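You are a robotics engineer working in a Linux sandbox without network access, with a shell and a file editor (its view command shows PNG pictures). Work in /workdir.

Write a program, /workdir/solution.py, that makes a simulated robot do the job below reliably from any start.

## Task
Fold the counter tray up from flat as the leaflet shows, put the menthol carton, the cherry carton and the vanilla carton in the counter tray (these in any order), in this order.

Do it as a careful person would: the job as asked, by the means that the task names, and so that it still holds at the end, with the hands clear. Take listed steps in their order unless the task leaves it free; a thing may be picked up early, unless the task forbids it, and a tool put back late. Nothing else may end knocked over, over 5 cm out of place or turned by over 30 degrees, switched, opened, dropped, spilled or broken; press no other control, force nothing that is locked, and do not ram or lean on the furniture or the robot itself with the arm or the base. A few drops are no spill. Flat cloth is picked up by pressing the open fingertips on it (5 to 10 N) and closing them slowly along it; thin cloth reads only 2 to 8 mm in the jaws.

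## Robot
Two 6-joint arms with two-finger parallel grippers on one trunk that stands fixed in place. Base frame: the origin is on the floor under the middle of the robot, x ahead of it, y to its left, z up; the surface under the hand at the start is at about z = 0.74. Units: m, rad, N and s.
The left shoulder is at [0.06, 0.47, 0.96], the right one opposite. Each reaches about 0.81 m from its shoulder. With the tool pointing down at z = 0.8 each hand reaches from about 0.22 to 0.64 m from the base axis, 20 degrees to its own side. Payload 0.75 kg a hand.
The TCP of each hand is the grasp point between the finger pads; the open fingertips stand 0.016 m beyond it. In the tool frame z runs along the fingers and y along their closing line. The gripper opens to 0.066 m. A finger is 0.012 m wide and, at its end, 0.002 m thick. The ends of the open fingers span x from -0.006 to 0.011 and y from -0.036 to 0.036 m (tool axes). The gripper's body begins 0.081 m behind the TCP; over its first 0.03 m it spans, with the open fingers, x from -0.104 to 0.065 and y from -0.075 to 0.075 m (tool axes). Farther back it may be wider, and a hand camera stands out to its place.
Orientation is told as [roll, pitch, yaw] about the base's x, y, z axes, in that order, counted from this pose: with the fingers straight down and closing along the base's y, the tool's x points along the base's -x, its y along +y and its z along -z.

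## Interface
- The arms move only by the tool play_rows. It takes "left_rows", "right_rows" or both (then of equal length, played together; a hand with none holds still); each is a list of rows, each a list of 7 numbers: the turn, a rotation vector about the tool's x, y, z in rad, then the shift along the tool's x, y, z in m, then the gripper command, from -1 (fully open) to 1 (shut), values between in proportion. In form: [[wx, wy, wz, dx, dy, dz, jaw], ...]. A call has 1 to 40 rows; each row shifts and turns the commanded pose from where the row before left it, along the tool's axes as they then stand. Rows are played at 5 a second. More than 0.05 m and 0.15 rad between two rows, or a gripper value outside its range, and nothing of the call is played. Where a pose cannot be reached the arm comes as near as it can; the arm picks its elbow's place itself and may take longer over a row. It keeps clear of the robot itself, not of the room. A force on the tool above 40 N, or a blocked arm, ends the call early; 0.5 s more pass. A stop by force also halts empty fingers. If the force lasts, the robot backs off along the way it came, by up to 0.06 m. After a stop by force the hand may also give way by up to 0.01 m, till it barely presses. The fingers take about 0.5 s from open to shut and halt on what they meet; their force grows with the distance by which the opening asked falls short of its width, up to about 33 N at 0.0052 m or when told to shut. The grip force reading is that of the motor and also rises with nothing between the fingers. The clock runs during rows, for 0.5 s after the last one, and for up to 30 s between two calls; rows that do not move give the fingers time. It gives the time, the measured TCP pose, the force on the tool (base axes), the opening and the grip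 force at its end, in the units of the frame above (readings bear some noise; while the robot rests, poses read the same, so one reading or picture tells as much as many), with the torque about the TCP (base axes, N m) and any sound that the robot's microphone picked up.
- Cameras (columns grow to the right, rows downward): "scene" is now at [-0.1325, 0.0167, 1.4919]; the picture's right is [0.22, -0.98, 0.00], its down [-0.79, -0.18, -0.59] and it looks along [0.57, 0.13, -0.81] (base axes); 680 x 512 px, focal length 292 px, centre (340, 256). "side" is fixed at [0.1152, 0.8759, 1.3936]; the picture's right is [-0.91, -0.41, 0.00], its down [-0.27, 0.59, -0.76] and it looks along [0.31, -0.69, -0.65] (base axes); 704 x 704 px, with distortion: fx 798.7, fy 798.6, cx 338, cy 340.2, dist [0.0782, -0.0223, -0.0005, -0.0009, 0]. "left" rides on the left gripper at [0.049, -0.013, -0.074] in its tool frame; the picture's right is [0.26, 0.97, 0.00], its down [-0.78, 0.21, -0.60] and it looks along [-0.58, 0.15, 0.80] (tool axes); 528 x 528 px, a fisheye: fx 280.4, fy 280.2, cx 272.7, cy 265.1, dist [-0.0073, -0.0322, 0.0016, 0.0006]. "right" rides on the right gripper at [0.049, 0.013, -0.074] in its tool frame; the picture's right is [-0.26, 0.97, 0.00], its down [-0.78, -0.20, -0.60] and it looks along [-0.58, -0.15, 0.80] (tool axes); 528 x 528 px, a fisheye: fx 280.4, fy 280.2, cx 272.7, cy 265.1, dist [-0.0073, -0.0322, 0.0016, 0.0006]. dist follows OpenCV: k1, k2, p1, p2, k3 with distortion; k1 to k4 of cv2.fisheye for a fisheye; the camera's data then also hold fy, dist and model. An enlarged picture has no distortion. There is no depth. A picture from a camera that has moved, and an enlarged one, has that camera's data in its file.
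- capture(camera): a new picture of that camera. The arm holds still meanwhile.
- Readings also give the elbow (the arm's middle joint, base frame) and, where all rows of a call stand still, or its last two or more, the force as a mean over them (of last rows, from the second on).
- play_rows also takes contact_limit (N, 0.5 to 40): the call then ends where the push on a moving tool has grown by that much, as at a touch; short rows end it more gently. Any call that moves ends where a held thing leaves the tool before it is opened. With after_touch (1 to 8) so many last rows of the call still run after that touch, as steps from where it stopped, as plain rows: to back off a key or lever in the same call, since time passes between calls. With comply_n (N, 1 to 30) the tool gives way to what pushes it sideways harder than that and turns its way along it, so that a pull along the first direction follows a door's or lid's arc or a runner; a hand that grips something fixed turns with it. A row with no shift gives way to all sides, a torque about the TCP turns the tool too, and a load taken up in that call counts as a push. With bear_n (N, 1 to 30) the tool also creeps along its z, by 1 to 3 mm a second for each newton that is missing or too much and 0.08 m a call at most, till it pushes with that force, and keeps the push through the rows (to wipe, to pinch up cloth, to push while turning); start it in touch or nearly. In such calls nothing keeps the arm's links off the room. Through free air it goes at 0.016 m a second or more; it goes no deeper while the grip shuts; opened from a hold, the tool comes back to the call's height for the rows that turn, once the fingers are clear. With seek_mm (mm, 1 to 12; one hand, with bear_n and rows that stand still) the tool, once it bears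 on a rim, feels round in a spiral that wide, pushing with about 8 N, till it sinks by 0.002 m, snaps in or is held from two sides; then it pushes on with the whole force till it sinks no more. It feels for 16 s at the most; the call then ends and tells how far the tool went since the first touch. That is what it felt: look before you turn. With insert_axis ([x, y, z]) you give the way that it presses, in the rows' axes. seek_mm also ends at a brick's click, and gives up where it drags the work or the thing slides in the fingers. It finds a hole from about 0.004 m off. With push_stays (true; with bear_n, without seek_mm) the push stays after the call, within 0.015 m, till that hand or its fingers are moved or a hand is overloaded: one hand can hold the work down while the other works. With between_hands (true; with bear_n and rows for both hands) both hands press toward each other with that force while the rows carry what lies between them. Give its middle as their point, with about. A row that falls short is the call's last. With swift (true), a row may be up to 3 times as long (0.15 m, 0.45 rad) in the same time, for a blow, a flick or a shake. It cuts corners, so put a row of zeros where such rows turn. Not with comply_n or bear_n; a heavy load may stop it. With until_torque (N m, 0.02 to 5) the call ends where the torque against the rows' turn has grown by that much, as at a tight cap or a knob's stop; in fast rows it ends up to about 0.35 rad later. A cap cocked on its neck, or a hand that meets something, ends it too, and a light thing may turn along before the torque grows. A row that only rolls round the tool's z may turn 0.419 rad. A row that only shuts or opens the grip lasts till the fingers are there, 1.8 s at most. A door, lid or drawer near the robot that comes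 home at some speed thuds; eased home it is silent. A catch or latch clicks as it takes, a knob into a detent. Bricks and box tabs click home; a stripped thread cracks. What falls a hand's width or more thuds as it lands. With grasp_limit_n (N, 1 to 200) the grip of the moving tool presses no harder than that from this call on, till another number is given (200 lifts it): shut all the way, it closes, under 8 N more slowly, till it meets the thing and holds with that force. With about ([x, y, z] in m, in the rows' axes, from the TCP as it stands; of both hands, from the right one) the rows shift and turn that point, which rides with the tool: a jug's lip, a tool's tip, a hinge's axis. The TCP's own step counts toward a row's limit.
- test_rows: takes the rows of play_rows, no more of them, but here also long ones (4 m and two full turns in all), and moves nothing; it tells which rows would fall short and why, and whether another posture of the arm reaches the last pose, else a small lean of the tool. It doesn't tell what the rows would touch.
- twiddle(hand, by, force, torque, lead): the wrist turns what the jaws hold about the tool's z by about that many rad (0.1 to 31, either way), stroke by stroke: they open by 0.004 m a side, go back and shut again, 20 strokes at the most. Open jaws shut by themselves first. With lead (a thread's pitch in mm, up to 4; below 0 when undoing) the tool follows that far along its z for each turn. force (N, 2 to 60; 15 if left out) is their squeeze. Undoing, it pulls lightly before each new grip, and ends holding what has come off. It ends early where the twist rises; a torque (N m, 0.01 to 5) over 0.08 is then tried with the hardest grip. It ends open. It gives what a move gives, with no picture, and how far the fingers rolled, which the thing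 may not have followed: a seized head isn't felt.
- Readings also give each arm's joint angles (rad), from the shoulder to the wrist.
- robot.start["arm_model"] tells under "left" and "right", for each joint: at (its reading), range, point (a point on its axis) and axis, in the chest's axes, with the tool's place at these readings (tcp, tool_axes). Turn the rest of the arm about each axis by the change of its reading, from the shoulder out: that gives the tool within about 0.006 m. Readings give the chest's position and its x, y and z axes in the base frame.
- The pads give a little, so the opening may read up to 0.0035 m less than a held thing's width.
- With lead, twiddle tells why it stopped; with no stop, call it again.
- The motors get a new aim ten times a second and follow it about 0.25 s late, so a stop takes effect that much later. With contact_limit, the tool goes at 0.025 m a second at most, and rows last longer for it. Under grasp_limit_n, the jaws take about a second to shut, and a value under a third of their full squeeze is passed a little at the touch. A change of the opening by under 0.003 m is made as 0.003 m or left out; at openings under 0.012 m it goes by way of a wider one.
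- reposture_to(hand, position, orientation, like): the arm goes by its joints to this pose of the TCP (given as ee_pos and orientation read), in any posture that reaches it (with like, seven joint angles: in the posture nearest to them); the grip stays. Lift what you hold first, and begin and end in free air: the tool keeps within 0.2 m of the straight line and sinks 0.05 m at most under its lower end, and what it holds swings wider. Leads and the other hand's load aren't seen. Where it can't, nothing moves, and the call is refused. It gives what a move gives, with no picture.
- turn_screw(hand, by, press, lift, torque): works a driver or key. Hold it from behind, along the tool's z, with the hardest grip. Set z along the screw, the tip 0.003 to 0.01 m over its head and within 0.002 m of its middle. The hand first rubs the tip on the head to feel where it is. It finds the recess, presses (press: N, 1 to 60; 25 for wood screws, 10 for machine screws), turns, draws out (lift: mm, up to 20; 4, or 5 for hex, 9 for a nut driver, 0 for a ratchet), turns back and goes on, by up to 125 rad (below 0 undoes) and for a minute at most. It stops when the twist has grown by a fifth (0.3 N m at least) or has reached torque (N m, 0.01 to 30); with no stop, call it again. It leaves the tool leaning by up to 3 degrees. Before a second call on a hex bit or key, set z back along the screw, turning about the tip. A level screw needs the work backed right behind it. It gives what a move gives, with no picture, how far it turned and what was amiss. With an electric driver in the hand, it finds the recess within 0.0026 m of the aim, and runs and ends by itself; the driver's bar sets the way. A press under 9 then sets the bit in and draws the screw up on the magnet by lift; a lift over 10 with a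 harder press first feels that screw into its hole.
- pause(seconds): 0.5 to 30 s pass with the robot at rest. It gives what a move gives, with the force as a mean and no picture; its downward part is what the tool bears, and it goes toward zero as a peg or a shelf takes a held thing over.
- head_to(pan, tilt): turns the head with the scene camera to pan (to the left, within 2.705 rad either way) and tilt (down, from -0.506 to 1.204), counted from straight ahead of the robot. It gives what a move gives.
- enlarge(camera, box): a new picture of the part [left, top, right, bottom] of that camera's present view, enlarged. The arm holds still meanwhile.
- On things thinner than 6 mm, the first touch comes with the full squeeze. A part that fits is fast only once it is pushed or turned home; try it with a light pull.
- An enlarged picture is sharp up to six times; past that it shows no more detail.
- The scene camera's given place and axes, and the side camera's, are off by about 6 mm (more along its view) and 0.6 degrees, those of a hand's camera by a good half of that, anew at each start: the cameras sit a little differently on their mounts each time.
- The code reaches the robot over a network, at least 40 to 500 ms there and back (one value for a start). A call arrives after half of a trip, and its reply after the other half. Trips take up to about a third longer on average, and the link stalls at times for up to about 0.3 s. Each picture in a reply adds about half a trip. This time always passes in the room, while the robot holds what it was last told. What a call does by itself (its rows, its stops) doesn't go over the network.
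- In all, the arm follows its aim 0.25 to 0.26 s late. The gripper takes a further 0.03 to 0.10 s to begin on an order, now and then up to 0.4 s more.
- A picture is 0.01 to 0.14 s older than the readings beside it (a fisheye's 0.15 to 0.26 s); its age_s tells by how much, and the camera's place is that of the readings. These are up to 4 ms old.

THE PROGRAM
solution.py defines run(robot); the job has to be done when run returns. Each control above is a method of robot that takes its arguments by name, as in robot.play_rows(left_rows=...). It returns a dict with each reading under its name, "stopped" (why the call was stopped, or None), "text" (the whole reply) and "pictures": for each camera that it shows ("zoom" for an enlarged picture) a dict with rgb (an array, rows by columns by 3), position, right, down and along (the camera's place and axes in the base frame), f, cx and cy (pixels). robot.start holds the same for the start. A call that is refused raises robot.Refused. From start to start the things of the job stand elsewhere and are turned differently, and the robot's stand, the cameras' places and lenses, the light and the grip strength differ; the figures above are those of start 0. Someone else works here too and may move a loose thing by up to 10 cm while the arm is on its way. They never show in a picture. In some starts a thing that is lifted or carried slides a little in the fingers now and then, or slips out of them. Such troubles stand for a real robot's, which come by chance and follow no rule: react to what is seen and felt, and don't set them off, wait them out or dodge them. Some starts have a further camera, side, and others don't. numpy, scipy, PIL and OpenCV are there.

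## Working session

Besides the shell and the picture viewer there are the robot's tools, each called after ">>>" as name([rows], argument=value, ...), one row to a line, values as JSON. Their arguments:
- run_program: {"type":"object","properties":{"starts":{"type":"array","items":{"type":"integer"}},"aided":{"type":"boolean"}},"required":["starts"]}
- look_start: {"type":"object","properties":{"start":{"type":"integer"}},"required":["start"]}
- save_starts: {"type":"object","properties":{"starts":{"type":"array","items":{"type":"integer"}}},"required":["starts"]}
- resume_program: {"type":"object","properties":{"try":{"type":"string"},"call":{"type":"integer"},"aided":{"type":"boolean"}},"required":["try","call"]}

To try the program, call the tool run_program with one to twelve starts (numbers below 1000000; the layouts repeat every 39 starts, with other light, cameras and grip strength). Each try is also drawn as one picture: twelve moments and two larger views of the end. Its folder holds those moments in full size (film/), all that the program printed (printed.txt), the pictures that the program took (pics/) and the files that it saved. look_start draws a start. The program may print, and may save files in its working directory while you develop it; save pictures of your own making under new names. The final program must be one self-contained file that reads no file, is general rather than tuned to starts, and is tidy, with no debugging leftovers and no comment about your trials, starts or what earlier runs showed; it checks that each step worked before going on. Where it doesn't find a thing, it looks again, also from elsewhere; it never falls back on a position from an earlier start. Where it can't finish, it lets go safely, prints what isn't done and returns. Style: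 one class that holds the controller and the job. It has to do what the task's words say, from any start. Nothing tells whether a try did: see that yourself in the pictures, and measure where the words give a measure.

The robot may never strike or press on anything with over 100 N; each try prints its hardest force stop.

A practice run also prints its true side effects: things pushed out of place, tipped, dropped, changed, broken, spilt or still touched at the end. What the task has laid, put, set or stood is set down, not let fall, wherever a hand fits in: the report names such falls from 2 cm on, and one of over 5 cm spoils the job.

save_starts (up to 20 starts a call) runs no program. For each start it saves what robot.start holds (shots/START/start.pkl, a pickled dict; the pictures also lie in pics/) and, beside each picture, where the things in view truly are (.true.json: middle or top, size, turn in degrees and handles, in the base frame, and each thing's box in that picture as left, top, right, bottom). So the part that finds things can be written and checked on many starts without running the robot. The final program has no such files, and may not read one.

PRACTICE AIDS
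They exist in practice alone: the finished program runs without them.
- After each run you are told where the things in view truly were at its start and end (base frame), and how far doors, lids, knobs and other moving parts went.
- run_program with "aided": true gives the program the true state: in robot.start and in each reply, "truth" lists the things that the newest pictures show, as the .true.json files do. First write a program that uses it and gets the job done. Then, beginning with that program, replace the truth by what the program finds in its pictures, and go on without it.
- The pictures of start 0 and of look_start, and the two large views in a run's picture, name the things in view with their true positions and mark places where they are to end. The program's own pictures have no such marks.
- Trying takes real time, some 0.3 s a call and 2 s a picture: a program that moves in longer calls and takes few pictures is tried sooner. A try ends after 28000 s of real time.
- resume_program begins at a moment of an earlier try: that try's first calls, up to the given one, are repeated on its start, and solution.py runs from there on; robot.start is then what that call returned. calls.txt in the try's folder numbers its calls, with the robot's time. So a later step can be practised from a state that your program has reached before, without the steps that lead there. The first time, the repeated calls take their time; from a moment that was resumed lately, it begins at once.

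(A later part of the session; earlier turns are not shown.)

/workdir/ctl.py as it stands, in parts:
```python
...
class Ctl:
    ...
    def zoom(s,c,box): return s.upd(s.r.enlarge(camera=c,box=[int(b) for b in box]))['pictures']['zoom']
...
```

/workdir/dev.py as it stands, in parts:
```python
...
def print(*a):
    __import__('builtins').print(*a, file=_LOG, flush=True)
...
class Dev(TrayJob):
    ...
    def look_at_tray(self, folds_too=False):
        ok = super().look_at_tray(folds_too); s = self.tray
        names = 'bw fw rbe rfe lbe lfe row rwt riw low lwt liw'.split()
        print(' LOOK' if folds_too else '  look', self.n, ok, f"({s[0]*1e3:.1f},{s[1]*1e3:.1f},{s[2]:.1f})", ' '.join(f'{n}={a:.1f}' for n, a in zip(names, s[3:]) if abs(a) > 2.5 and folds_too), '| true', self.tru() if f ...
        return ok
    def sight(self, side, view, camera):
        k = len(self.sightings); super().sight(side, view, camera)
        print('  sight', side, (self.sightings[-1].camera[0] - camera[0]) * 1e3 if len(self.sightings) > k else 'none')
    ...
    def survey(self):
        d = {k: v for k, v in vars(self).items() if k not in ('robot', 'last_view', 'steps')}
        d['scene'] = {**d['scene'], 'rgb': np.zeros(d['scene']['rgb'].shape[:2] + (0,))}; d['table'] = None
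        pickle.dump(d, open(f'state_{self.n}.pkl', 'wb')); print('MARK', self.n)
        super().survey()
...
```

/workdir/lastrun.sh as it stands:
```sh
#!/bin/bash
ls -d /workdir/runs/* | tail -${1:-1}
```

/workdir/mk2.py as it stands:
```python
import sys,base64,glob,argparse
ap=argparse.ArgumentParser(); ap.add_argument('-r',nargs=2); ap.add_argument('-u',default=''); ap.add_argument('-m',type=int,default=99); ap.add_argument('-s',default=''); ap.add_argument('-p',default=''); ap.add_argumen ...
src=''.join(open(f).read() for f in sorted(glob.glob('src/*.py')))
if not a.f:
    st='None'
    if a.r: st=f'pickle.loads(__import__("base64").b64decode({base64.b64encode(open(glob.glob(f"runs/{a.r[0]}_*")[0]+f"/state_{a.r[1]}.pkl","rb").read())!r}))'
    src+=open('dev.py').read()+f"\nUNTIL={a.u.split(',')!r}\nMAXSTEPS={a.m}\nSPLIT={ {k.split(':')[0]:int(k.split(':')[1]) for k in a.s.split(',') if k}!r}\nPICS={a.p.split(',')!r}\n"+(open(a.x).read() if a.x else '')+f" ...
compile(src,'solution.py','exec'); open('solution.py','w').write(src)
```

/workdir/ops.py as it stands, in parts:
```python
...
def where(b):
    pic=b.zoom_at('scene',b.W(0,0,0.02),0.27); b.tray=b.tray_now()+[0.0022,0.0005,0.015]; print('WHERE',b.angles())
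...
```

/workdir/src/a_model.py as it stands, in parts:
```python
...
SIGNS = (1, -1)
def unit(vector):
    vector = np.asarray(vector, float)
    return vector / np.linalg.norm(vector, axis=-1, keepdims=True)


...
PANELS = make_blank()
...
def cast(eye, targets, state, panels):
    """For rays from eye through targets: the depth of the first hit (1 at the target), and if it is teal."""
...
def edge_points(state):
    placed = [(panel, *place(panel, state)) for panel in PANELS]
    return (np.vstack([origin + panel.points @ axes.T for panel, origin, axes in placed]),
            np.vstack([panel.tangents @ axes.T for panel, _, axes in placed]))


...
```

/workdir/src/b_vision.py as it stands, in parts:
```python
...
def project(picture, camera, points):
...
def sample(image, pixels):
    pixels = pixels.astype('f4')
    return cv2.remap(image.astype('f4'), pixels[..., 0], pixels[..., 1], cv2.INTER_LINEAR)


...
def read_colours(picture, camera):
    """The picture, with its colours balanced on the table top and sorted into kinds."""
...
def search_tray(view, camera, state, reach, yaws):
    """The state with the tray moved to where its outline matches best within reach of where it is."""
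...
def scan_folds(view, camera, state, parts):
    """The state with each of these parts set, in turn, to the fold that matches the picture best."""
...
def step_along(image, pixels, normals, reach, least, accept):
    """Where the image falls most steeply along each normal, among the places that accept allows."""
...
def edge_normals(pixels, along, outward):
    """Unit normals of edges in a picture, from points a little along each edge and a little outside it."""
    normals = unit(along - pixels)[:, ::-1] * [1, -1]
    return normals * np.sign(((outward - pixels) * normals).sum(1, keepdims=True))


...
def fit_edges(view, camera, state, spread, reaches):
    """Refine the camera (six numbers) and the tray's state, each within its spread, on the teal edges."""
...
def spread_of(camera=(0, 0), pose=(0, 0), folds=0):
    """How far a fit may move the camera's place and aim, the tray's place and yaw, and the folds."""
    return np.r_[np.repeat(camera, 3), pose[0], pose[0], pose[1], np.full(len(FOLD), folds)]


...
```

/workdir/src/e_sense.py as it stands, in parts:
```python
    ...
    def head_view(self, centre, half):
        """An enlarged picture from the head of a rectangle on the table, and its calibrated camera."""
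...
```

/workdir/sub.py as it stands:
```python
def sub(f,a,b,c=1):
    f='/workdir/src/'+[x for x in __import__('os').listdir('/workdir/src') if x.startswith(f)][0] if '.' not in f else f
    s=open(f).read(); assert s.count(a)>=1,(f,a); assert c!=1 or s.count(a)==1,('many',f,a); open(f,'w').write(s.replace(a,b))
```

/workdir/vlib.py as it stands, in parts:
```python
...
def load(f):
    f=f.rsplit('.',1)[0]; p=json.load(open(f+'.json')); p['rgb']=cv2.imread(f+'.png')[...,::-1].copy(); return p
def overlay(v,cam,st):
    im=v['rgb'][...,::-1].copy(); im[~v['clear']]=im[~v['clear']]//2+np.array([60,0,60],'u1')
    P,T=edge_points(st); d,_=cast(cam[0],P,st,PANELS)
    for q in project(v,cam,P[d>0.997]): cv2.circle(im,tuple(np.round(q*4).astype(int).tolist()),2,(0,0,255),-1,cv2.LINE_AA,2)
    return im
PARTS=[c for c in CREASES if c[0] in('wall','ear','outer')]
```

```bash
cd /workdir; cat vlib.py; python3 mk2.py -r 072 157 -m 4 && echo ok
```

```text
exec(open('/workdir/src/a_model.py').read()); exec(open('/workdir/src/b_vision.py').read()); exec(open('/workdir/src/c_arm.py').read())
import pickle,json,glob,time,sys
np.set_printoptions(precision=1,suppress=True,linewidth=200)
def load(f):
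    f=f.rsplit('.',1)[0]; p=json.load(open(f+'.json')); p['rgb']=cv2.imread(f+'.png')[...,::-1].copy(); return p
def overlay(v,cam,st):
    im=v['rgb'][...,::-1].copy(); im[~v['clear']]=im[~v['clear']]//2+np.array([60,0,60],'u1')
    P,T=edge_points(st); d,_=cast(cam[0],P,st,PANELS)
    for q in project(v,cam,P[d>0.997]): cv2.circle(im,tuple(np.round(q*4).astype(int).tolist()),2,(0,0,255),-1,cv2.LINE_AA,2)
    return im
PARTS=[c for c in CREASES if c[0] in('wall','ear','outer')]
ok
```

>>> resume_program(try="072_start33", call=157, aided=true)

```text
start 33: the program ran to its end; ended at 459 s after 85 calls; force stops 0; side effects: none; picture: runs/073_start33/film.png
truly, at the start (base frame, m): counter tray middle [0.383, 0.014, 0.741], turned 88.0 degrees; menthol carton middle [0.546, 0.413, 0.762], turned -117.0 degrees; counter tray inside top [0.379, 0.014, 0.743], turned 88.0 degrees; cherry carton middle [0.604, -0.29, 0.762], turned 134.0 degrees; vanilla carton middle [0.396, -0.309, 0.762], turned -142.0 degrees; counter tray right wall top middle [0.388, 0.186, 0.741], turned to 0.0 degrees (shut 90.0, open 0.0); counter tray right outer wall middle [0.387, 0.156, 0.741], turned to 0.0 degrees (shut 90.0, open 0.0); counter tray right inner wall middle [0.389, 0.216, 0.741], turned to 0.0 degrees (shut 90.0, open 0.0); counter tray right back ear middle [0.3, 0.156, 0.741], turned to 0.0 degrees (shut 90.0, open 0.0); counter tray right front ear middle [0.474, 0.151, 0.741], turned to 0.0 degrees (shut 90.0, open 0.0); counter tray back wall middle [0.295, 0.016, 0.741], turned to 0.0 degrees (shut 90.0, open 0.0); counter tray front wall middle [0.472, 0.012, 0.741], turned to 0.0 degrees (shut 90.0, open 0.0); counter tray left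 inner wall middle [0.378, -0.188, 0.741], turned to 0.0 degrees (shut 90.0, open 0.0); counter tray left wall top middle [0.379, -0.158, 0.741], turned to 0.0 degrees (shut 90.0, open 0.0); counter tray left outer wall middle [0.38, -0.129, 0.741], turned to 0.0 degrees (shut 90.0, open 0.0); counter tray left back ear middle [0.293, -0.123, 0.741], turned to 0.0 degrees (shut 90.0, open 0.0)
truly, at the end (base frame, m): counter tray middle [0.382, 0.004, 0.741], turned 88.0 degrees; menthol carton middle [0.546, 0.413, 0.762], turned -117.0 degrees; counter tray inside top [0.378, 0.004, 0.743], turned 88.0 degrees; cherry carton middle [0.604, -0.29, 0.762], turned 134.0 degrees; vanilla carton middle [0.405, -0.331, 0.762], turned 180.0 degrees; counter tray right inner wall middle [0.39, 0.205, 0.742], turned to -0.0 degrees (shut 90.0, open 0.0); counter tray left inner wall middle [0.375, -0.198, 0.742], turned to -0.0 degrees (shut 90.0, open 0.0); counter tray right wall top middle [0.389, 0.176, 0.742], turned to -0.0 degrees (shut 90.0, open 0.0); counter tray left wall top middle [0.376, -0.169, 0.742], turned to -0.0 degrees (shut 90.0, open 0.0); counter tray right back ear middle [0.313, 0.142, 0.767], turned to -29.9 degrees (shut 90.0, open 0.0); counter tray right outer wall middle [0.388, 0.146, 0.742], turned to 0.0 degrees (shut 90.0, open 0.0); counter tray right front ear middle [0.46, 0.139, 0.766], turned to -21.2 degrees (shut 90.0, open 0.0); counter tray left back ear middle [0.303, -0.129, 0.767], turned to -29.9 degrees (shut 90.0, open 0.0); counter tray left front ear middle [0.449, -0.137, 0.766], turned to -21.2 degrees (shut 90.0, open 0.0); counter tray left outer wall middle [0.377, -0.139, 0.742], turned to 0.1 degrees (shut 90.0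, open 0.0)
truly, parts that move: counter tray right wall top turns from 90 (shut) to 0 (open) degrees: 0 at the start, 0 to 0 on the way, -0 at the end; counter tray right outer wall turns from 90 (shut) to 0 (open) degrees: 0 at the start, 0 to 2.2 on the way, 0 at the end; counter tray right inner wall turns from 90 (shut) to 0 (open) degrees: 0 at the start, 0 to 0 on the way, -0 at the end; counter tray right back ear turns from 90 (shut) to 0 (open) degrees: 0 at the start, -62.1 to 0 on the way, -29.9 at the end; counter tray right front ear turns from 90 (shut) to 0 (open) degrees: 0 at the start, -42.3 to 0.2 on the way, -21.2 at the end; counter tray back wall turns from 90 (shut) to 0 (open) degrees: 0 at the start, 0 to 156 on the way, 90.5 at the end; counter tray front wall turns from 90 (shut) to 0 (open) degrees: 0 at the start, 0 to 150.7 on the way, 88.1 at the end; counter tray left inner wall turns from 90 (shut) to 0 (open) degrees: 0 at the start, 0 to 0 on the way, -0 at the end
```

```bash
cd /workdir; cat $(./lastrun.sh)/log.txt | grep -v 'press<' | cut -c1-190; ls $(./lastrun.sh)/pics | head -40
```

```text
MARK 157
 LOOK 159 True (384.9,9.5,88.3) bw=71.8 fw=75.8 rfe=-14.6 lfe=-14.7 rwt=23.7 riw=14.0 low=4.9 lwt=13.7 liw=14.8 | true (387,8,88,t0) lfe=-11 rfe=-11
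STEP 159 t=276 real=3 ('crease_wall', -1)
  160 travel<hold_down r@[-30,20,75] e[ 0.  -1.8 -2.8] F[0,-1,3] g0 
  look 161 True (393.8,9.3,88.3)  | true (387,8,88,t0)
  look 167 True (394.6,9.5,88.3)  | true (387,9,88,t0)
  169 go<work_wall l@[20,-91,39] e[ 0.3  0.2 -0.4] F[-9,6,2] g0 
  170 crease_wall l@[20,-23,31] e[-0.4 -1.7 -1.7] F[10,-6,13] g0 (387,8,88,t0) bw=66 fw=147 lfe=-30 rfe=-30
  171 crease_wall l@[20,-86,39] e[-0.6 -0.5 -0.4] F[-10,8,1] g0 (387,8,88,t0) bw=66 fw=86 lfe=-12 rfe=-12
  172 crease_wall l@[20,-23,31] e[-0.9 -2.2 -2.5] F[11,-8,12] g0 (386,8,88,t0) bw=66 fw=148 lfe=-33 rfe=-33
  173 crease_wall l@[20,-86,39] e[ 0.1 -0.1  0.6] F[-10,7,0] g0 (386,8,88,t0) bw=66 fw=87 lfe=-14 rfe=-14
  174 crease_wall l@[20,-23,31] e[-2.1 -1.9 -4.4] F[12,-10,13] g0 (386,8,88,t0) bw=66 fw=151 lfe=-42 rfe=-42
  175 crease_wall l@[20,-86,39] e[-0.7 -0.4  0.4] F[-9,8,2] g0 (386,8,88,t0) bw=66 fw=88 lfe=-21 rfe=-21
  176 go<crease_wall l@[60,-86,99] e[ 0.6 -0.9 -1. ] F[10,-8,-3] g0 
  177 lift<crease_wall r@[-30,19,89] e[ 0.2 -1.1 -1.6] F[-2,-1,-5] g0 (385,8,88,t0) bw=66 fw=88 lfe=-21 rfe=-21
MARK 180
 LOOK 182 True (392.3,8.7,88.7) bw=63.4 fw=90.7 rfe=-20.8 lfe=-21.1 liw=2.6 | true (385,8,88,t0) lfe=-21 rfe=-21
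STEP 182 t=328 real=25 ('crease_wall', 1)
  183 travel<hold_down r@[-30,-20,75] e[-3.3 -1.7 -3.2] F[-6,-7,1] g0 
  look 184 True (392.3,8.7,88.7)  | true (385,8,88,t0)
  look 189 True (392.2,9.0,88.7)  | true (385,8,88,t0)
  191 go<work_wall l@[20,98,32] e[-0.8 -0.7  1.4] F[-5,6,6] g0 
  192 crease_wall l@[20,23,31] e[-3.8  0.7 -0.3] F[-10,5,14] g0 (385,8,88,t0) bw=148 fw=88 lbe=-30 lfe=-21 rbe=-30 rfe=-21
  193 crease_wall l@[20,86,39] e[ 1.2 -0.5  1.2] F[5,-6,-3] g0 (385,8,88,t0) bw=80 fw=88 lbe=-12 lfe=-21 rbe=-12 rfe=-21
  194 crease_wall l@[20,23,31] e[-0.8  2.6 -1.7] F[-7,2,15] g0 (385,7,88,t0) bw=151 fw=88 lbe=-44 lfe=-21 rbe=-44 rfe=-21
  195 crease_wall l@[20,86,39] e[ 1.  -0.1  0.2] F[4,-4,-4] g0 (385,7,88,t0) bw=84 fw=88 lbe=-20 lfe=-21 rbe=-20 rfe=-21
  196 crease_wall l@[20,23,31] e[ 0.9  2.9 -4.9] F[-4,-1,12] g0 (385,7,88,t0) bw=155 fw=88 lbe=-59 lfe=-21 rbe=-59 rfe=-21
  197 crease_wall l@[20,86,39] e[0.7 0.6 0.8] F[6,-7,-4] g0 (385,7,88,t0) bw=88 fw=88 lbe=-28 lfe=-21 rbe=-28 rfe=-21
  198 go<crease_wall l@[60,86,99] e[-0.6 -0.7 -0.1] F[4,-6,-3] g0 
  199 lift<crease_wall r@[-30,-21,89] e[-0.7 -1.6 -2.5] F[0,-1,-5] g0 (383,6,88,t0) bw=88 fw=88 lbe=-28 lfe=-21 rbe=-28 rfe=-21
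MARK 202
 LOOK 204 True (389.4,6.8,88.5) bw=86.0 fw=89.5 rbe=-27.7 rfe=-21.4 lbe=-27.7 lfe=-21.5 | true (383,6,88,t0) lbe=-28 lfe=-21 rbe=-28 rfe=-21
STEP 204 t=380 real=48 ('crease_wall', 1)
  205 travel<hold_down r@[-30,-20,75] e[-2.6 -1.1 -3.1] F[-2,-4,3] g0 
  look 206 True (389.2,6.8,88.5)  | true (383,6,88,t0)
  look 212 True (389.5,6.6,88.5)  | true (383,6,88,t0)
  214 go<work_wall l@[20,91,39] e[ 0.3 -0.5  0.5] F[-3,6,4] g0 
  215 crease_wall l@[20,23,31] e[ 1.3  3.4 -3.7] F[-4,2,12] g0 (383,5,88,t0) bw=154 fw=88 lbe=-56 lfe=-21 rbe=-56 rfe=-21
  216 crease_wall l@[20,86,39] e[ 0.1 -0.2 -0.3] F[5,-7,-5] g0 (383,5,88,t0) bw=89 fw=88 lbe=-28 lfe=-21 rbe=-28 rfe=-21
  217 go<crease_wall l@[60,86,99] e[ 0.5 -1.7 -0.7] F[5,-7,-4] g0 
  218 lift<crease_wall r@[-29,-21,89] e[ 2.  -0.3 -0.9] F[-2,-1,-5] g0 (383,4,88,t0) bw=89 fw=88 lbe=-28 lfe=-21 rbe=-28 rfe=-21
MARK 221
 LOOK 223 True (388.5,5.2,88.5) bw=87.2 fw=89.4 rbe=-28.0 rfe=-21.5 lbe=-28.0 lfe=-21.6 | true (383,4,88,t0) lbe=-28 lfe=-21 rbe=-28 rfe=-21
STEP 223 t=419 real=64 ('crease_wall', 1)
  224 travel<hold_down r@[-30,-20,75] e[-2.7 -2.7 -2. ] F[-3,-2,2] g0 
  look 225 True (388.5,5.1,88.4)  | true (383,4,88,t0)
  look 231 True (388.8,5.4,88.5)  | true (383,4,88,t0)
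  233 go<work_wall l@[20,91,39] e[0.2 0.2 0.4] F[-3,6,3] g0 
  234 crease_wall l@[20,23,31] e[ 1.4  3.  -5.5] F[-3,1,12] g0 (383,4,88,t0) bw=156 fw=88 lbe=-62 lfe=-21 rbe=-62 rfe=-21
  235 crease_wall l@[20,86,39] e[-0.2 -0.5 -0.1] F[5,-7,-4] g0 (383,4,88,t0) bw=91 fw=88 lbe=-30 lfe=-21 rbe=-30 rfe=-21
  236 go<crease_wall l@[60,86,99] e[-0.3  0.1 -0.9] F[5,-6,-4] g0 
  237 lift<crease_wall r@[-30,-21,89] e[-0.  -0.6 -2. ] F[-1,-2,-6] g0 (382,4,88,t0) bw=90 fw=88 lbe=-30 lfe=-21 rbe=-30 rfe=-21
MARK 240
 LOOK 242 True (388.3,4.6,88.4) bw=88.6 fw=89.4 rbe=-30.1 rfe=-21.5 lbe=-30.0 lfe=-21.6 | true (382,4,88,t0) lbe=-30 lfe=-21 rbe=-30 rfe=-21
STEP 242 t=458 real=80 ('fold_ear', 1, 1)
193_zoom.json
193_zoom.png
194_zoom.json
194_zoom.png
197_zoom.json
197_zoom.png
203_zoom.json
203_zoom.png
219_zoom.json
219_zoom.png
220_zoom.json
220_zoom.png
223_zoom.json
223_zoom.png
228_zoom.json
228_zoom.png
244_zoom.json
244_zoom.png
245_zoom.json
245_zoom.png
247_zoom.json
247_zoom.png
253_zoom.json
253_zoom.png
264_zoom.json
264_zoom.png
265_zoom.json
265_zoom.png
268_zoom.json
268_zoom.png
274_zoom.json
274_zoom.png
285_zoom.json
285_zoom.png
286_zoom.json
286_zoom.png
```

```bash
cd /workdir; python3 - <<'E'
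from sub import sub
sub('dev.py','''        ok = super().look_at_tray(folds_too); s = self.tray
''','''        before = self.tray.copy(); ok = super().look_at_tray(folds_too); s = self.tray
        v, cam = self.seen_last
        pickle.dump(dict(jpg=cv2.imencode('.png', v['rgb'])[1], meta={k: x for k, x in v.items() if not (isinstance(x, np.ndarray) and x.ndim > 1)}, cam=cam, before=before, after=s.copy(), truth=self.truth, folds_too=folds_too, done=set(self.done)), open(f'look_{self.n}.pkl', 'wb'))
''')
sub('dev.py','''    def sight(self''','''    def head_view(self, *a):
        self.seen_last = super().head_view(*a); return self.seen_last
    def sight(self''')
sub('dev.py',"'last_view', 'steps')","'last_view', 'steps', 'seen_last')")
E
python3 mk2.py -r 073 240 -m 4 && echo ok
```

```text
ok
```

>>> resume_program(try="073_start33", call=240, aided=true)

```text
start 33: the program ran to its end; ended at 632 s after 92 calls; force stops 0; side effects: none; picture: runs/074_start33/film.png
truly, at the start (base frame, m): counter tray middle [0.383, 0.014, 0.741], turned 88.0 degrees; menthol carton middle [0.546, 0.413, 0.762], turned -117.0 degrees; counter tray inside top [0.379, 0.014, 0.743], turned 88.0 degrees; cherry carton middle [0.604, -0.29, 0.762], turned 134.0 degrees; vanilla carton middle [0.396, -0.309, 0.762], turned -142.0 degrees; counter tray right wall top middle [0.388, 0.186, 0.741], turned to 0.0 degrees (shut 90.0, open 0.0); counter tray right outer wall middle [0.387, 0.156, 0.741], turned to 0.0 degrees (shut 90.0, open 0.0); counter tray right inner wall middle [0.389, 0.216, 0.741], turned to 0.0 degrees (shut 90.0, open 0.0); counter tray right back ear middle [0.3, 0.156, 0.741], turned to 0.0 degrees (shut 90.0, open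 0.0); counter tray right front ear middle [0.474, 0.151, 0.741], turned to 0.0 degrees (shut 90.0, open 0.0); counter tray back wall middle [0.295, 0.016, 0.741], turned to 0.0 degrees (shut 90.0, open 0.0); counter tray front wall middle [0.472, 0.012, 0.741], turned to 0.0 degrees (shut 90.0, open 0.0); counter tray left inner wall middle [0.378, -0.188, 0.741], turned to 0.0 degrees (shut 90.0, open 0.0); counter tray left wall top middle [0.379, -0.158, 0.741], turned to 0.0 degrees (shut 90.0, open 0.0); counter tray left outer wall middle [0.38, -0.129, 0.741], turned to 0.0 degrees (shut 90.0, open 0.0); counter tray left back ear middle [0.293, -0.123, 0.741], turned to 0.0 degrees (shut 90.0, open 0.0)
truly, at the end (base frame, m): counter tray middle [0.382, 0.006, 0.741], turned 88.0 degrees; menthol carton middle [0.546, 0.413, 0.762], turned -117.0 degrees; counter tray inside top [0.378, 0.006, 0.743], turned 88.0 degrees; cherry carton middle [0.604, -0.29, 0.762], turned 134.0 degrees; vanilla carton middle [0.405, -0.331, 0.762], turned 180.0 degrees; counter tray right inner wall middle [0.389, 0.207, 0.742], turned to -0.0 degrees (shut 90.0, open 0.0); counter tray left inner wall middle [0.374, -0.196, 0.742], turned to -0.0 degrees (shut 90.0, open 0.0); counter tray right wall top middle [0.388, 0.178, 0.742], turned to -0.0 degrees (shut 90.0, open 0.0); counter tray left wall top middle [0.375, -0.167, 0.742], turned to -0.0 degrees (shut 90.0, open 0.0); counter tray right outer wall middle [0.387, 0.148, 0.742], turned to 0.5 degrees (shut 90.0, open 0.0); counter tray right back ear middle [0.348, 0.123, 0.77], turned to 83.0 degrees (shut 90.0, open 0.0); counter tray left outer wall middle [0.376, -0.137, 0.742], turned to 0.1 degrees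 (shut 90.0, open 0.0); counter tray right front ear middle [0.427, 0.118, 0.772], turned to 85.5 degrees (shut 90.0, open 0.0); counter tray left back ear middle [0.338, -0.109, 0.77], turned to 82.6 degrees (shut 90.0, open 0.0); counter tray left front ear middle [0.418, -0.111, 0.772], turned to 85.2 degrees (shut 90.0, open 0.0)
truly, parts that move: counter tray right wall top turns from 90 (shut) to 0 (open) degrees: 0 at the start, 0 to 0 on the way, -0 at the end; counter tray right outer wall turns from 90 (shut) to 0 (open) degrees: 0 at the start, 0 to 0.5 on the way, 0.5 at the end; counter tray right inner wall turns from 90 (shut) to 0 (open) degrees: 0 at the start, 0 to 0 on the way, -0 at the end; counter tray right back ear turns from 90 (shut) to 0 (open) degrees: 0 at the start, -62.1 to 161 on the way, 83 at the end; counter tray right front ear turns from 90 (shut) to 0 (open) degrees: 0 at the start, -42.3 to 166.2 on the way, 85.5 at the end; counter tray back wall turns from 90 (shut) to 0 (open) degrees: 0 at the start, 0 to 156 on the way, 81.4 at the end; counter tray front wall turns from 90 (shut) to 0 (open) degrees: 0 at the start, 0 to 150.7 on the way, 76.3 at the end; counter tray left inner wall turns from 90 (shut) to 0 (open) degrees: 0 at the start, 0 to 0 on the way, -0 at the end
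```

```bash
cd /workdir; cat $(./lastrun.sh)/log.txt | grep -v 'press<' | cut -c1-190
```

```text
MARK 240
 LOOK 242 True (388.3,4.6,88.4) bw=88.6 fw=89.4 rbe=-30.2 rfe=-21.5 lbe=-30.0 lfe=-21.6 | true (382,4,88,t0) lbe=-30 lfe=-21 rbe=-30 rfe=-21
STEP 242 t=458 real=2 ('fold_ear', 1, 1)
  243 travel<hold_down r@[-12,30,75] e[-3.2 -4.7 -3.5] F[-5,-7,2] g0 
  look 244 True (388.2,4.6,88.4)  | true (382,4,88,t0)
  look 249 True (389.7,6.5,88.4)  | true (384,6,88,t0)
  250 fold_ear r@[-12,30,6] e[0.1 1.  0.1] F[7,12,8] g0 (384,6,88,t0) bw=86 fw=88 lbe=-30 lfe=-21 rbe=-30 rfe=-21
  look 251 True (389.7,6.5,88.4)  | true (384,6,88,t0)
  253 go<fold_ear l@[128,100,27] e[0.3 0.3 0.4] F[1,0,3] g10 
  254 fold_ear l@[94,36,27] e[ 0.7  1.7 -0.7] F[-4,7,2] g56 (383,4,88,t0) bw=86 fw=88 lbe=-30 lfe=-21 rbe=125 rfe=-21
  255 fold_ear l@[95,55,27] e[ 1.6 -0.6  1.5] F[7,-6,0] g12 (385,2,85,t0) bw=80 fw=88 lbe=-30 lfe=-21 rbe=161 rfe=-21
  256 fold_ear l@[138,42,27] e[-0.2 -1.7  0.8] F[5,-6,-4] g50 (385,2,85,t0) bw=80 fw=88 lbe=-30 lfe=-21 rbe=83 rfe=-21
  257 lift<fold_ear l@[138,42,89] e[0.5 0.  0.8] F[-1,0,-6] g50 (385,2,85,t0) bw=80 fw=88 lbe=-30 lfe=-21 rbe=83 rfe=-21
  258 fold_ear r@[-12,30,6] e[-0.2 -2.6 -0.4] F[-8,-11,18] g0 (384,1,85,t0) bw=80 fw=88 lbe=-30 lfe=-21 rbe=83 rfe=-21
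  259 lift<fold_ear r@[-12,30,88] e[ 3.3 -0.5 -1. ] F[-1,-2,-6] g0 (385,1,85,t0) bw=80 fw=88 lbe=-30 lfe=-21 rbe=83 rfe=-21
MARK 262
 LOOK 264 True (390.6,2.1,85.8) bw=78.3 fw=89.3 rbe=85.6 rfe=-21.4 lbe=-30.2 lfe=-21.6 | true (385,1,85,t0) lbe=-30 lfe=-21 rbe=83 rfe=-21
STEP 264 t=502 real=23 ('fold_ear', 1, -1)
  265 travel<hold_down r@[-12,-30,75] e[-2.6 -2.5 -3.3] F[-5,-6,2] g0 
  look 266 True (390.6,2.0,85.8)  | true (385,1,85,t0)
  look 271 True (391.0,2.3,85.8)  | true (385,1,85,t0)
  272 fold_ear r@[-12,-31,6] e[ 0.2 -0.7 -0.6] F[-7,-6,15] g0 (385,1,85,t0) bw=80 fw=81 lbe=-30 lfe=-21 rbe=83 rfe=-21
  look 273 True (390.8,2.0,85.8)  | true (385,1,85,t0)
  275 go<fold_ear l@[132,-97,27] e[0.1 0.1 0.2] F[2,-1,3] g10 
  276 fold_ear l@[94,-36,27] e[ 0.9  2.6 -0.7] F[-8,7,2] g56 (385,1,85,t0) bw=80 fw=81 lbe=-30 lfe=-21 rbe=83 rfe=130
  277 fold_ear l@[95,-55,27] e[-1.6  1.1 -1.7] F[-9,6,1] g12 (383,0,87,t0) bw=80 fw=78 lbe=-30 lfe=-21 rbe=83 rfe=166
  278 fold_ear l@[138,-42,27] e[ 0.3 -0.5  0.4] F[9,-7,-4] g50 (383,0,87,t0) bw=80 fw=76 lbe=-30 lfe=-21 rbe=83 rfe=86
  279 lift<fold_ear l@[138,-42,89] e[0.3 0.6 0.2] F[0,0,-4] g50 (383,0,87,t0) bw=80 fw=76 lbe=-30 lfe=-21 rbe=83 rfe=86
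  280 fold_ear r@[-11,-32,6] e[-1.1  0.1 -0.5] F[9,10,10] g0 (383,0,87,t0) bw=80 fw=76 lbe=-30 lfe=-21 rbe=83 rfe=86
  281 lift<fold_ear r@[-11,-32,88] e[-0.5  0.1 -0.7] F[-1,-2,-6] g0 (383,0,87,t0) bw=80 fw=76 lbe=-30 lfe=-21 rbe=83 rfe=86
MARK 284
 LOOK 286 True (389.0,1.3,87.7) bw=78.4 fw=77.8 rbe=85.2 rfe=87.1 lbe=-30.2 lfe=-21.5 | true (383,0,87,t0) lbe=-30 lfe=-21 rbe=83 rfe=86
STEP 286 t=545 real=43 ('fold_ear', -1, 1)
  look 288 True (389.0,1.3,87.8)  | true (383,0,87,t0)
  look 294 True (389.1,1.3,87.8)  | true (383,0,87,t0)
  295 fold_ear l@[11,30,6] e[-1.6  1.2  0. ] F[6,-9,9] g0 (382,2,87,t0) bw=80 fw=76 lbe=-30 lfe=-21 rbe=83 rfe=86
  look 296 True (388.1,2.9,87.8)  | true (382,2,87,t0)
  298 go<fold_ear r@[-128,100,27] e[-0.6  0.7  2.5] F[2,1,6] g10 
  299 fold_ear r@[-94,36,27] e[-0.2 -1.9 -2.1] F[-5,-8,1] g56 (382,3,87,t0) bw=87 fw=76 lbe=126 lfe=-21 rbe=83 rfe=86
  300 fold_ear r@[-95,55,27] e[2.3 0.3 0.1] F[7,6,-4] g12 (384,5,89,t0) bw=82 fw=76 lbe=160 lfe=-21 rbe=83 rfe=86
  301 fold_ear r@[-138,42,27] e[-0.5  0.4 -0.1] F[5,7,-5] g50 (384,5,89,t0) bw=81 fw=76 lbe=83 lfe=-21 rbe=83 rfe=86
  302 lift<fold_ear r@[-138,42,89] e[-0.  -0.6 -1.8] F[-2,0,-5] g50 (384,5,89,t0) bw=81 fw=76 lbe=83 lfe=-21 rbe=83 rfe=86
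  303 fold_ear l@[9,29,6] e[-1.4  3.6 -0.6] F[-6,11,21] g0 (383,5,89,t0) bw=81 fw=76 lbe=83 lfe=-21 rbe=83 rfe=86
  304 lift<fold_ear l@[9,29,88] e[1.7 1.2 1.1] F[0,1,-4] g0 (383,5,89,t0) bw=81 fw=76 lbe=83 lfe=-21 rbe=83 rfe=86
  305 travel<park l@[456,46,220] e[1.1 0.  3.1] F[0,-1,-4] g66 r@[-464,10,220] e[ 1.2  0.6 -0.5] F[-8,1,-4] g66 
MARK 307
 LOOK 309 True (389.3,5.8,90.0) bw=79.9 fw=77.8 rbe=85.2 rfe=86.9 lbe=84.7 lfe=-21.3 | true (383,5,89,t0) lbe=83 lfe=-21 rbe=83 rfe=86
STEP 309 t=588 real=63 ('fold_ear', -1, -1)
  310 travel<hold_down l@[12,-30,75] e[-0.9  3.4 -4.2] F[-4,4,3] g0 
  look 311 True (389.3,5.8,90.0)  | true (383,5,89,t0)
  look 317 True (389.7,5.2,90.0)  | true (384,4,89,t0)
  318 fold_ear l@[12,-30,6] e[-0.   0.7 -0.8] F[-3,4,16] g0 (383,5,89,t0) bw=81 fw=76 lbe=83 lfe=-21 rbe=83 rfe=86
  look 319 True (389.3,5.5,90.0)  | true (383,5,89,t0)
  321 go<fold_ear r@[-132,-97,27] e[0.3 0.4 0.4] F[3,2,3] g10 
  322 fold_ear r@[-94,-36,27] e[ 0.8 -3.1 -1.7] F[-10,-9,1] g56 (383,5,89,t0) bw=81 fw=82 lbe=83 lfe=130 rbe=83 rfe=86
  323 fold_ear r@[-95,-55,27] e[-1.2 -1.5 -2.3] F[-10,-8,2] g12 (382,5,88,t0) bw=81 fw=78 lbe=83 lfe=166 rbe=83 rfe=86
  324 fold_ear r@[-138,-42,27] e[ 0.2 -0.3 -0.7] F[11,8,-4] g50 (382,5,88,t0) bw=81 fw=76 lbe=83 lfe=85 rbe=83 rfe=86
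  325 lift<fold_ear r@[-138,-42,89] e[ 0.9 -1.1 -0.5] F[-1,0,-6] g50 (382,5,88,t0) bw=81 fw=76 lbe=83 lfe=85 rbe=83 rfe=86
  326 fold_ear l@[11,-30,6] e[-1.2  0.4 -0.6] F[8,-8,9] g0 (382,5,88,t0) bw=81 fw=76 lbe=83 lfe=85 rbe=83 rfe=86
  327 lift<fold_ear l@[11,-30,88] e[-1.1 -0.9 -0.2] F[0,0,-4] g0 (382,6,88,t0) bw=81 fw=76 lbe=83 lfe=85 rbe=83 rfe=86
MARK 330
 LOOK 332 True (387.4,6.6,88.4) bw=80.0 rbe=85.3 rfe=-64.0 lbe=84.4 lfe=-70.0 | true (382,6,88,t0) lbe=83 lfe=85 rbe=83 rfe=86
STEP 332 t=631 real=82 ('scoop_wall', -1)
```

```bash
cd /workdir; cat >> vlib.py <<'E'
NAMES='bw fw rbe rfe lbe lfe row rwt riw low lwt liw'.split()
def look(f):
    d=pickle.load(open(f,'rb')); p=dict(d['meta']); p['rgb']=cv2.imdecode(d['jpg'],1); d['view']=read_colours(p,d['cam'])
    T=d['truth'] or {}; d['true']={''.join(w[0] for w in n.split()[2:]):T[n]['now'] for n in T if 'now' in T[n]}
    return d
def show(s): return f"({s[0]*1e3:.1f},{s[1]*1e3:.1f},{s[2]:.1f}) "+' '.join(f'{n}={a:.1f}' for n,a in zip(NAMES,s[3:]) if abs(a)>2.5)
E
cat > t6.py <<'E'
from vlib import *
d=look('runs/074_start33/look_332.pkl'); v,cam=d['view'],d['cam']
print(show(d['before']),d['true'])
s=search_tray(v,cam,d['before'],(0.12,0.12),d['before'][2]+np.arange(-24,25,4)); print(show(s))
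fit=fit_edges(v,cam,s,spread_of(pose=(0.01,3),folds=1),(12,8,5)); print(show(fit.state),fit.share)
s=scan_folds(v,cam,fit.state,PARTS); print(show(s))
cv2.imwrite('v/a.png',np.hstack([v['rgb'][...,::-1],overlay(v,cam,d['after'])]))
E
python3 t6.py
```

```text
(389.3,5.5,90.0) bw=80.0 fw=77.7 rbe=85.1 rfe=87.0 lbe=84.6 lfe=-21.2 {'riw': -0.0, 'liw': -0.0, 'rwt': -0.0, 'lwt': -0.0, 'row': 0.5, 'rbe': 83.0, 'low': 0.1, 'rfe': 85.5, 'lbe': 82.6, 'lfe': 85.2}
(386.3,5.5,90.0) bw=80.0 fw=77.7 rbe=85.1 rfe=87.0 lbe=84.6 lfe=-21.2
(387.4,6.5,88.4) bw=79.9 fw=77.8 rbe=85.2 rfe=86.9 lbe=84.5 lfe=-21.2 0.9246575342465754
(387.4,6.5,88.4) bw=79.9 rbe=85.2 rfe=-64.0 lbe=84.5 lfe=-70.0
```

View /workdir/v/a.png

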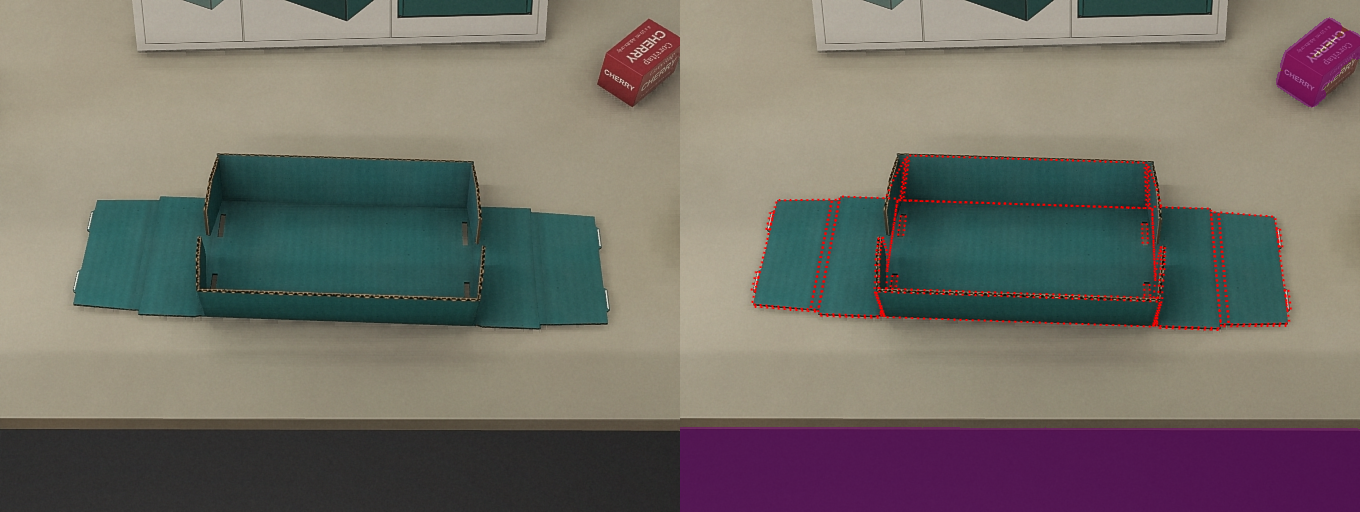

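```bash
cd /workdir; cat > t6.py <<'E'
from vlib import *
import vlib
d=look('runs/074_start33/look_332.pkl'); v,cam=d['view'],d['cam']
s=d['after'].copy(); s[3:9]=[81.4,76.3,83,85.5,82.6,85.2]; s[9:]=0
print(cam[0]*1e3)
f=fit_edges(v,cam,s,spread_of(pose=(0.005,2),folds=3),(7,5,3,3)); print(show(f.state),f.share,f.count)
f=fit_edges(v,cam,s,spread_of(camera=(0.03,0.05)),(7,5,3,3,3)); print((f.camera[0]-cam[0])*1e3,f.share,f.count, np.sqrt(np.diag(np.linalg.inv(f.information)))*1e3)
f=fit_edges(v,cam,s,spread_of(camera=(0.03,0.05),folds=3),(7,5,3,3,3)); print((f.camera[0]-cam[0])*1e3,show(f.state),f.share,f.count)
# residuals per edge
f=fit_edges(v,cam,s,spread_of(pose=(0.005,2)),(7,5,3,3)); print(show(f.state),f.share,f.count)
K=4
im=cv2.resize(v['rgb'][...,::-1],None,fx=K,fy=K,interpolation=cv2.INTER_CUBIC)
P,T=edge_points(f.state); dd,_=cast(cam[0],P,f.state,PANELS)
for q in project(v,cam,P[dd>0.997]): cv2.circle(im,tuple(np.round(((q+0.5)*K-0.5)*4).astype(int).tolist()),4,(0,0,255),-1,cv2.LINE_AA,2)
cv2.imwrite('v/a.png',im[140*K:335*K,60*K:330*K])
E
python3 t6.py
```

```text
[-124.9   -1.8 1468.1]
(387.4,6.6,88.4) bw=80.0 fw=77.8 rbe=85.2 rfe=86.9 lbe=84.4 lfe=86.3 0.9882075471698113 419
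[ 7.1  0.2 10.2] 0.9621749408983451 407 [0.6 1.1 0.6 1.  0.9 0.8]
[-1.3 -0.5  0.7] (387.4,6.6,88.4) bw=80.0 fw=77.3 rbe=85.0 rfe=86.7 lbe=84.1 lfe=86.1 0.9905437352245863 419
(386.7,6.7,88.4) bw=81.4 fw=76.3 rbe=83.0 rfe=85.5 lbe=82.6 lfe=85.2 0.8865248226950354 375
```

View /workdir/v/a.png

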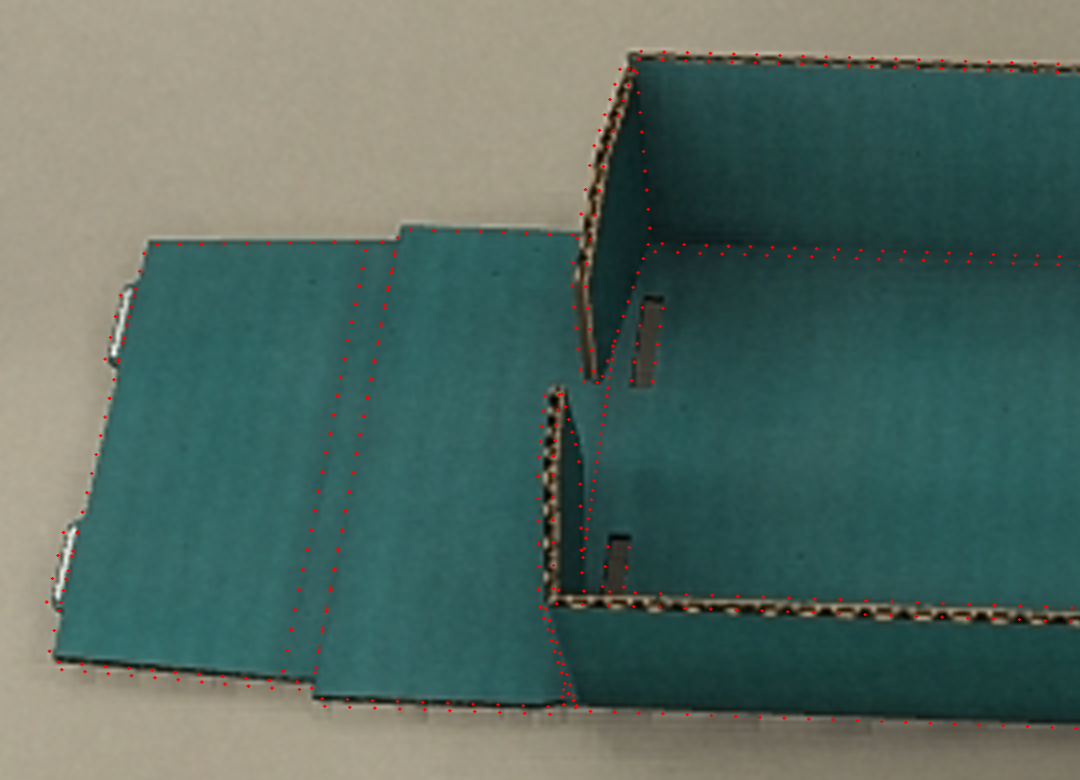

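```bash
cd /workdir; cat > t6.py <<'E'
from vlib import *
def resid(v,cam,st):
    P,T=edge_points(st); aside=unit(np.cross(T,P-cam[0]))*0.0007
    (da,ta),(db,tb)=(cast(cam[0],P+s*aside,st,PANELS) for s in SIGNS)
    px=project(v,cam,P); hid=(1-np.minimum(da,db))*np.linalg.norm(P-cam[0],axis=1)
    kept=(ta!=tb)&(hid<0.003); out=P+aside*np.where(ta,-1,1)[:,None]
    nr=edge_normals(*(project(v,cam,p[kept]) for p in (P,P+1e-3*T,out)))
    tg,f=step_along(v['level'],px[kept],nr,4,0.05,lambda i,o:(sample(v['teal'],i)>0.5))
    r=((tg-px[kept])*nr).sum(1)*np.linalg.norm(P[kept]-cam[0],axis=1)/v['f']*1e3
    ids=np.concatenate([[k]*len(p.points) for k,p in enumerate(PANELS)])[kept]; F=np.vstack([p.points for p in PANELS])[kept]; TT=np.vstack([p.tangents for p in PANELS])[kept]
    g={}
    for i in np.flatnonzero(f): g.setdefault((ids[i],tuple(np.round(TT[i],1)),round(F[i,2]*1e3)),[]).append((*F[i,:2]*1e3,*nr[i],r[i]))
    for k,a in g.items():
        a=np.array(a)
        if len(a)>=6: print(PANELS[k[0]].creases[-1:],'z',k[2],'n',len(a),'at',a[:,:2].mean(0).round(),'normal',a[:,2:4].mean(0),'out mm %.2f'%np.median(a[:,4]))
d=look('runs/074_start33/look_332.pkl'); v,cam=d['view'],d['cam']
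s=d['after'].copy(); s[3:9]=[81.4,76.3,83,85.5,82.6,85.2]; s[9:]=0; s[0]=0.3874
resid(v,cam,s)
print('flat')
f=sorted(glob.glob('runs/071_start33/pics/*zoom.png'))[1]; p=load(f); v=read_colours(p,cam); s=np.r_[0.3896,0.0148,89.1,np.zeros(12)]
fit=fit_edges(v,cam,s,spread_of(pose=(0.005,2)),(7,5,3,3)); print(show(fit.state),fit.share); resid(v,cam,fit.state)
K=4; im=cv2.resize(v['rgb'][...,::-1],None,fx=K,fy=K,interpolation=cv2.INTER_CUBIC)
cv2.imwrite('v/a.png',im[140*K:375*K,60*K:330*K])
E
python3 t6.py
```

```text
[('wall', 1)] z 0 n 44 at [ 0. 61.] normal [-0.  1.] out mm -0.61
[('wall', 1)] z 0 n 44 at [ -0. 115.] normal [ 0. -1.] out mm -1.51
[('wall', 1)] z 3 n 42 at [ -5. 115.] normal [-0.  1.] out mm 0.97
[('outer', 1)] z 3 n 8 at [148. -63.] normal [ 0. -1.] out mm 0.04
[('outer', 1)] z 3 n 10 at [142.  63.] normal [-0.  1.] out mm -0.07
[('inner', 1)] z 3 n 10 at [201. -58.] normal [-0. -1.] out mm 0.01
[('inner', 1)] z 3 n 22 at [226.  -0.] normal [-1.  -0.2] out mm -0.32
[('inner', 1)] z 3 n 10 at [201.  58.] normal [-0.1  1. ] out mm -0.54
[('ear', 1, 1)] z 0 n 6 at [128. 112.] normal [ 1. -0.] out mm 0.92
[('ear', 1, 1)] z 3 n 6 at [128. 112.] normal [-1.  0.] out mm -1.21
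[('ear', 1, -1)] z 3 n 6 at [ 128. -112.] normal [-0.9 -0.3] out mm -1.20
[('wall', -1)] z 3 n 44 at [  -0. -115.] normal [ 0. -1.] out mm -0.83
[('outer', -1)] z 3 n 8 at [-148.  -63.] normal [ 0. -1.] out mm 0.06
[('outer', -1)] z 3 n 10 at [-142.   63.] normal [-0.  1.] out mm 0.02
[('inner', -1)] z 3 n 10 at [-201.  -58.] normal [ 0.1 -1. ] out mm -0.07
[('inner', -1)] z 3 n 22 at [-226.   -0.] normal [ 1.  -0.1] out mm -0.54
[('inner', -1)] z 3 n 10 at [-201.   58.] normal [0. 1.] out mm -0.31
[('ear', -1, 1)] z 0 n 6 at [-128.  112.] normal [-1.  -0.1] out mm 0.76
[('ear', -1, 1)] z 3 n 6 at [-128.  112.] normal [1.  0.1] out mm -1.11
[('ear', -1, -1)] z 3 n 6 at [-128. -112.] normal [ 1.  -0.2] out mm -0.88
flat
(389.3,14.8,89.1)  0.9107142857142857
[('wall', 1)] z 3 n 44 at [ -0. 115.] normal [-0.  1.] out mm 0.02
[('outer', 1)] z 3 n 10 at [142. -63.] normal [ 0. -1.] out mm -0.49
[('outer', 1)] z 3 n 10 at [142.  63.] normal [-0.  1.] out mm -0.32
[('inner', 1)] z 3 n 10 at [201. -58.] normal [-0. -1.] out mm -0.46
[('inner', 1)] z 3 n 22 at [226.  -0.] normal [-1.  -0.2] out mm -0.61
[('inner', 1)] z 3 n 10 at [201.  58.] normal [-0.1  1. ] out mm -0.10
[('ear', 1, 1)] z 3 n 6 at [128. 112.] normal [-0.1  1. ] out mm -0.03
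[('ear', 1, 1)] z 3 n 10 at [139.  64.] normal [ 0. -1.] out mm -1.24
[('ear', 1, -1)] z 3 n 6 at [ 128. -112.] normal [-0. -1.] out mm -0.03
[('ear', 1, -1)] z 3 n 10 at [139. -64.] normal [-0.  1.] out mm -1.25
[('wall', -1)] z 3 n 44 at [  -0. -115.] normal [ 0. -1.] out mm 0.03
[('outer', -1)] z 3 n 10 at [-142.  -63.] normal [ 0. -1.] out mm -0.37
[('outer', -1)] z 3 n 10 at [-142.   63.] normal [-0.  1.] out mm -0.26
[('inner', -1)] z 3 n 10 at [-201.  -58.] normal [ 0.1 -1. ] out mm -0.16
[('inner', -1)] z 3 n 22 at [-226.   -0.] normal [ 1.  -0.1] out mm -0.53
[('inner', -1)] z 3 n 10 at [-201.   58.] normal [0. 1.] out mm -0.06
[('ear', -1, 1)] z 3 n 6 at [-128.  112.] normal [0. 1.] out mm -0.03
[('ear', -1, 1)] z 3 n 10 at [-139.   64.] normal [ 0. -1.] out mm -1.25
[('ear', -1, -1)] z 3 n 6 at [-128. -112.] normal [ 0.1 -1. ] out mm 0.02
[('ear', -1, -1)] z 3 n 10 at [-139.  -64.] normal [-0.  1.] out mm -1.47
```

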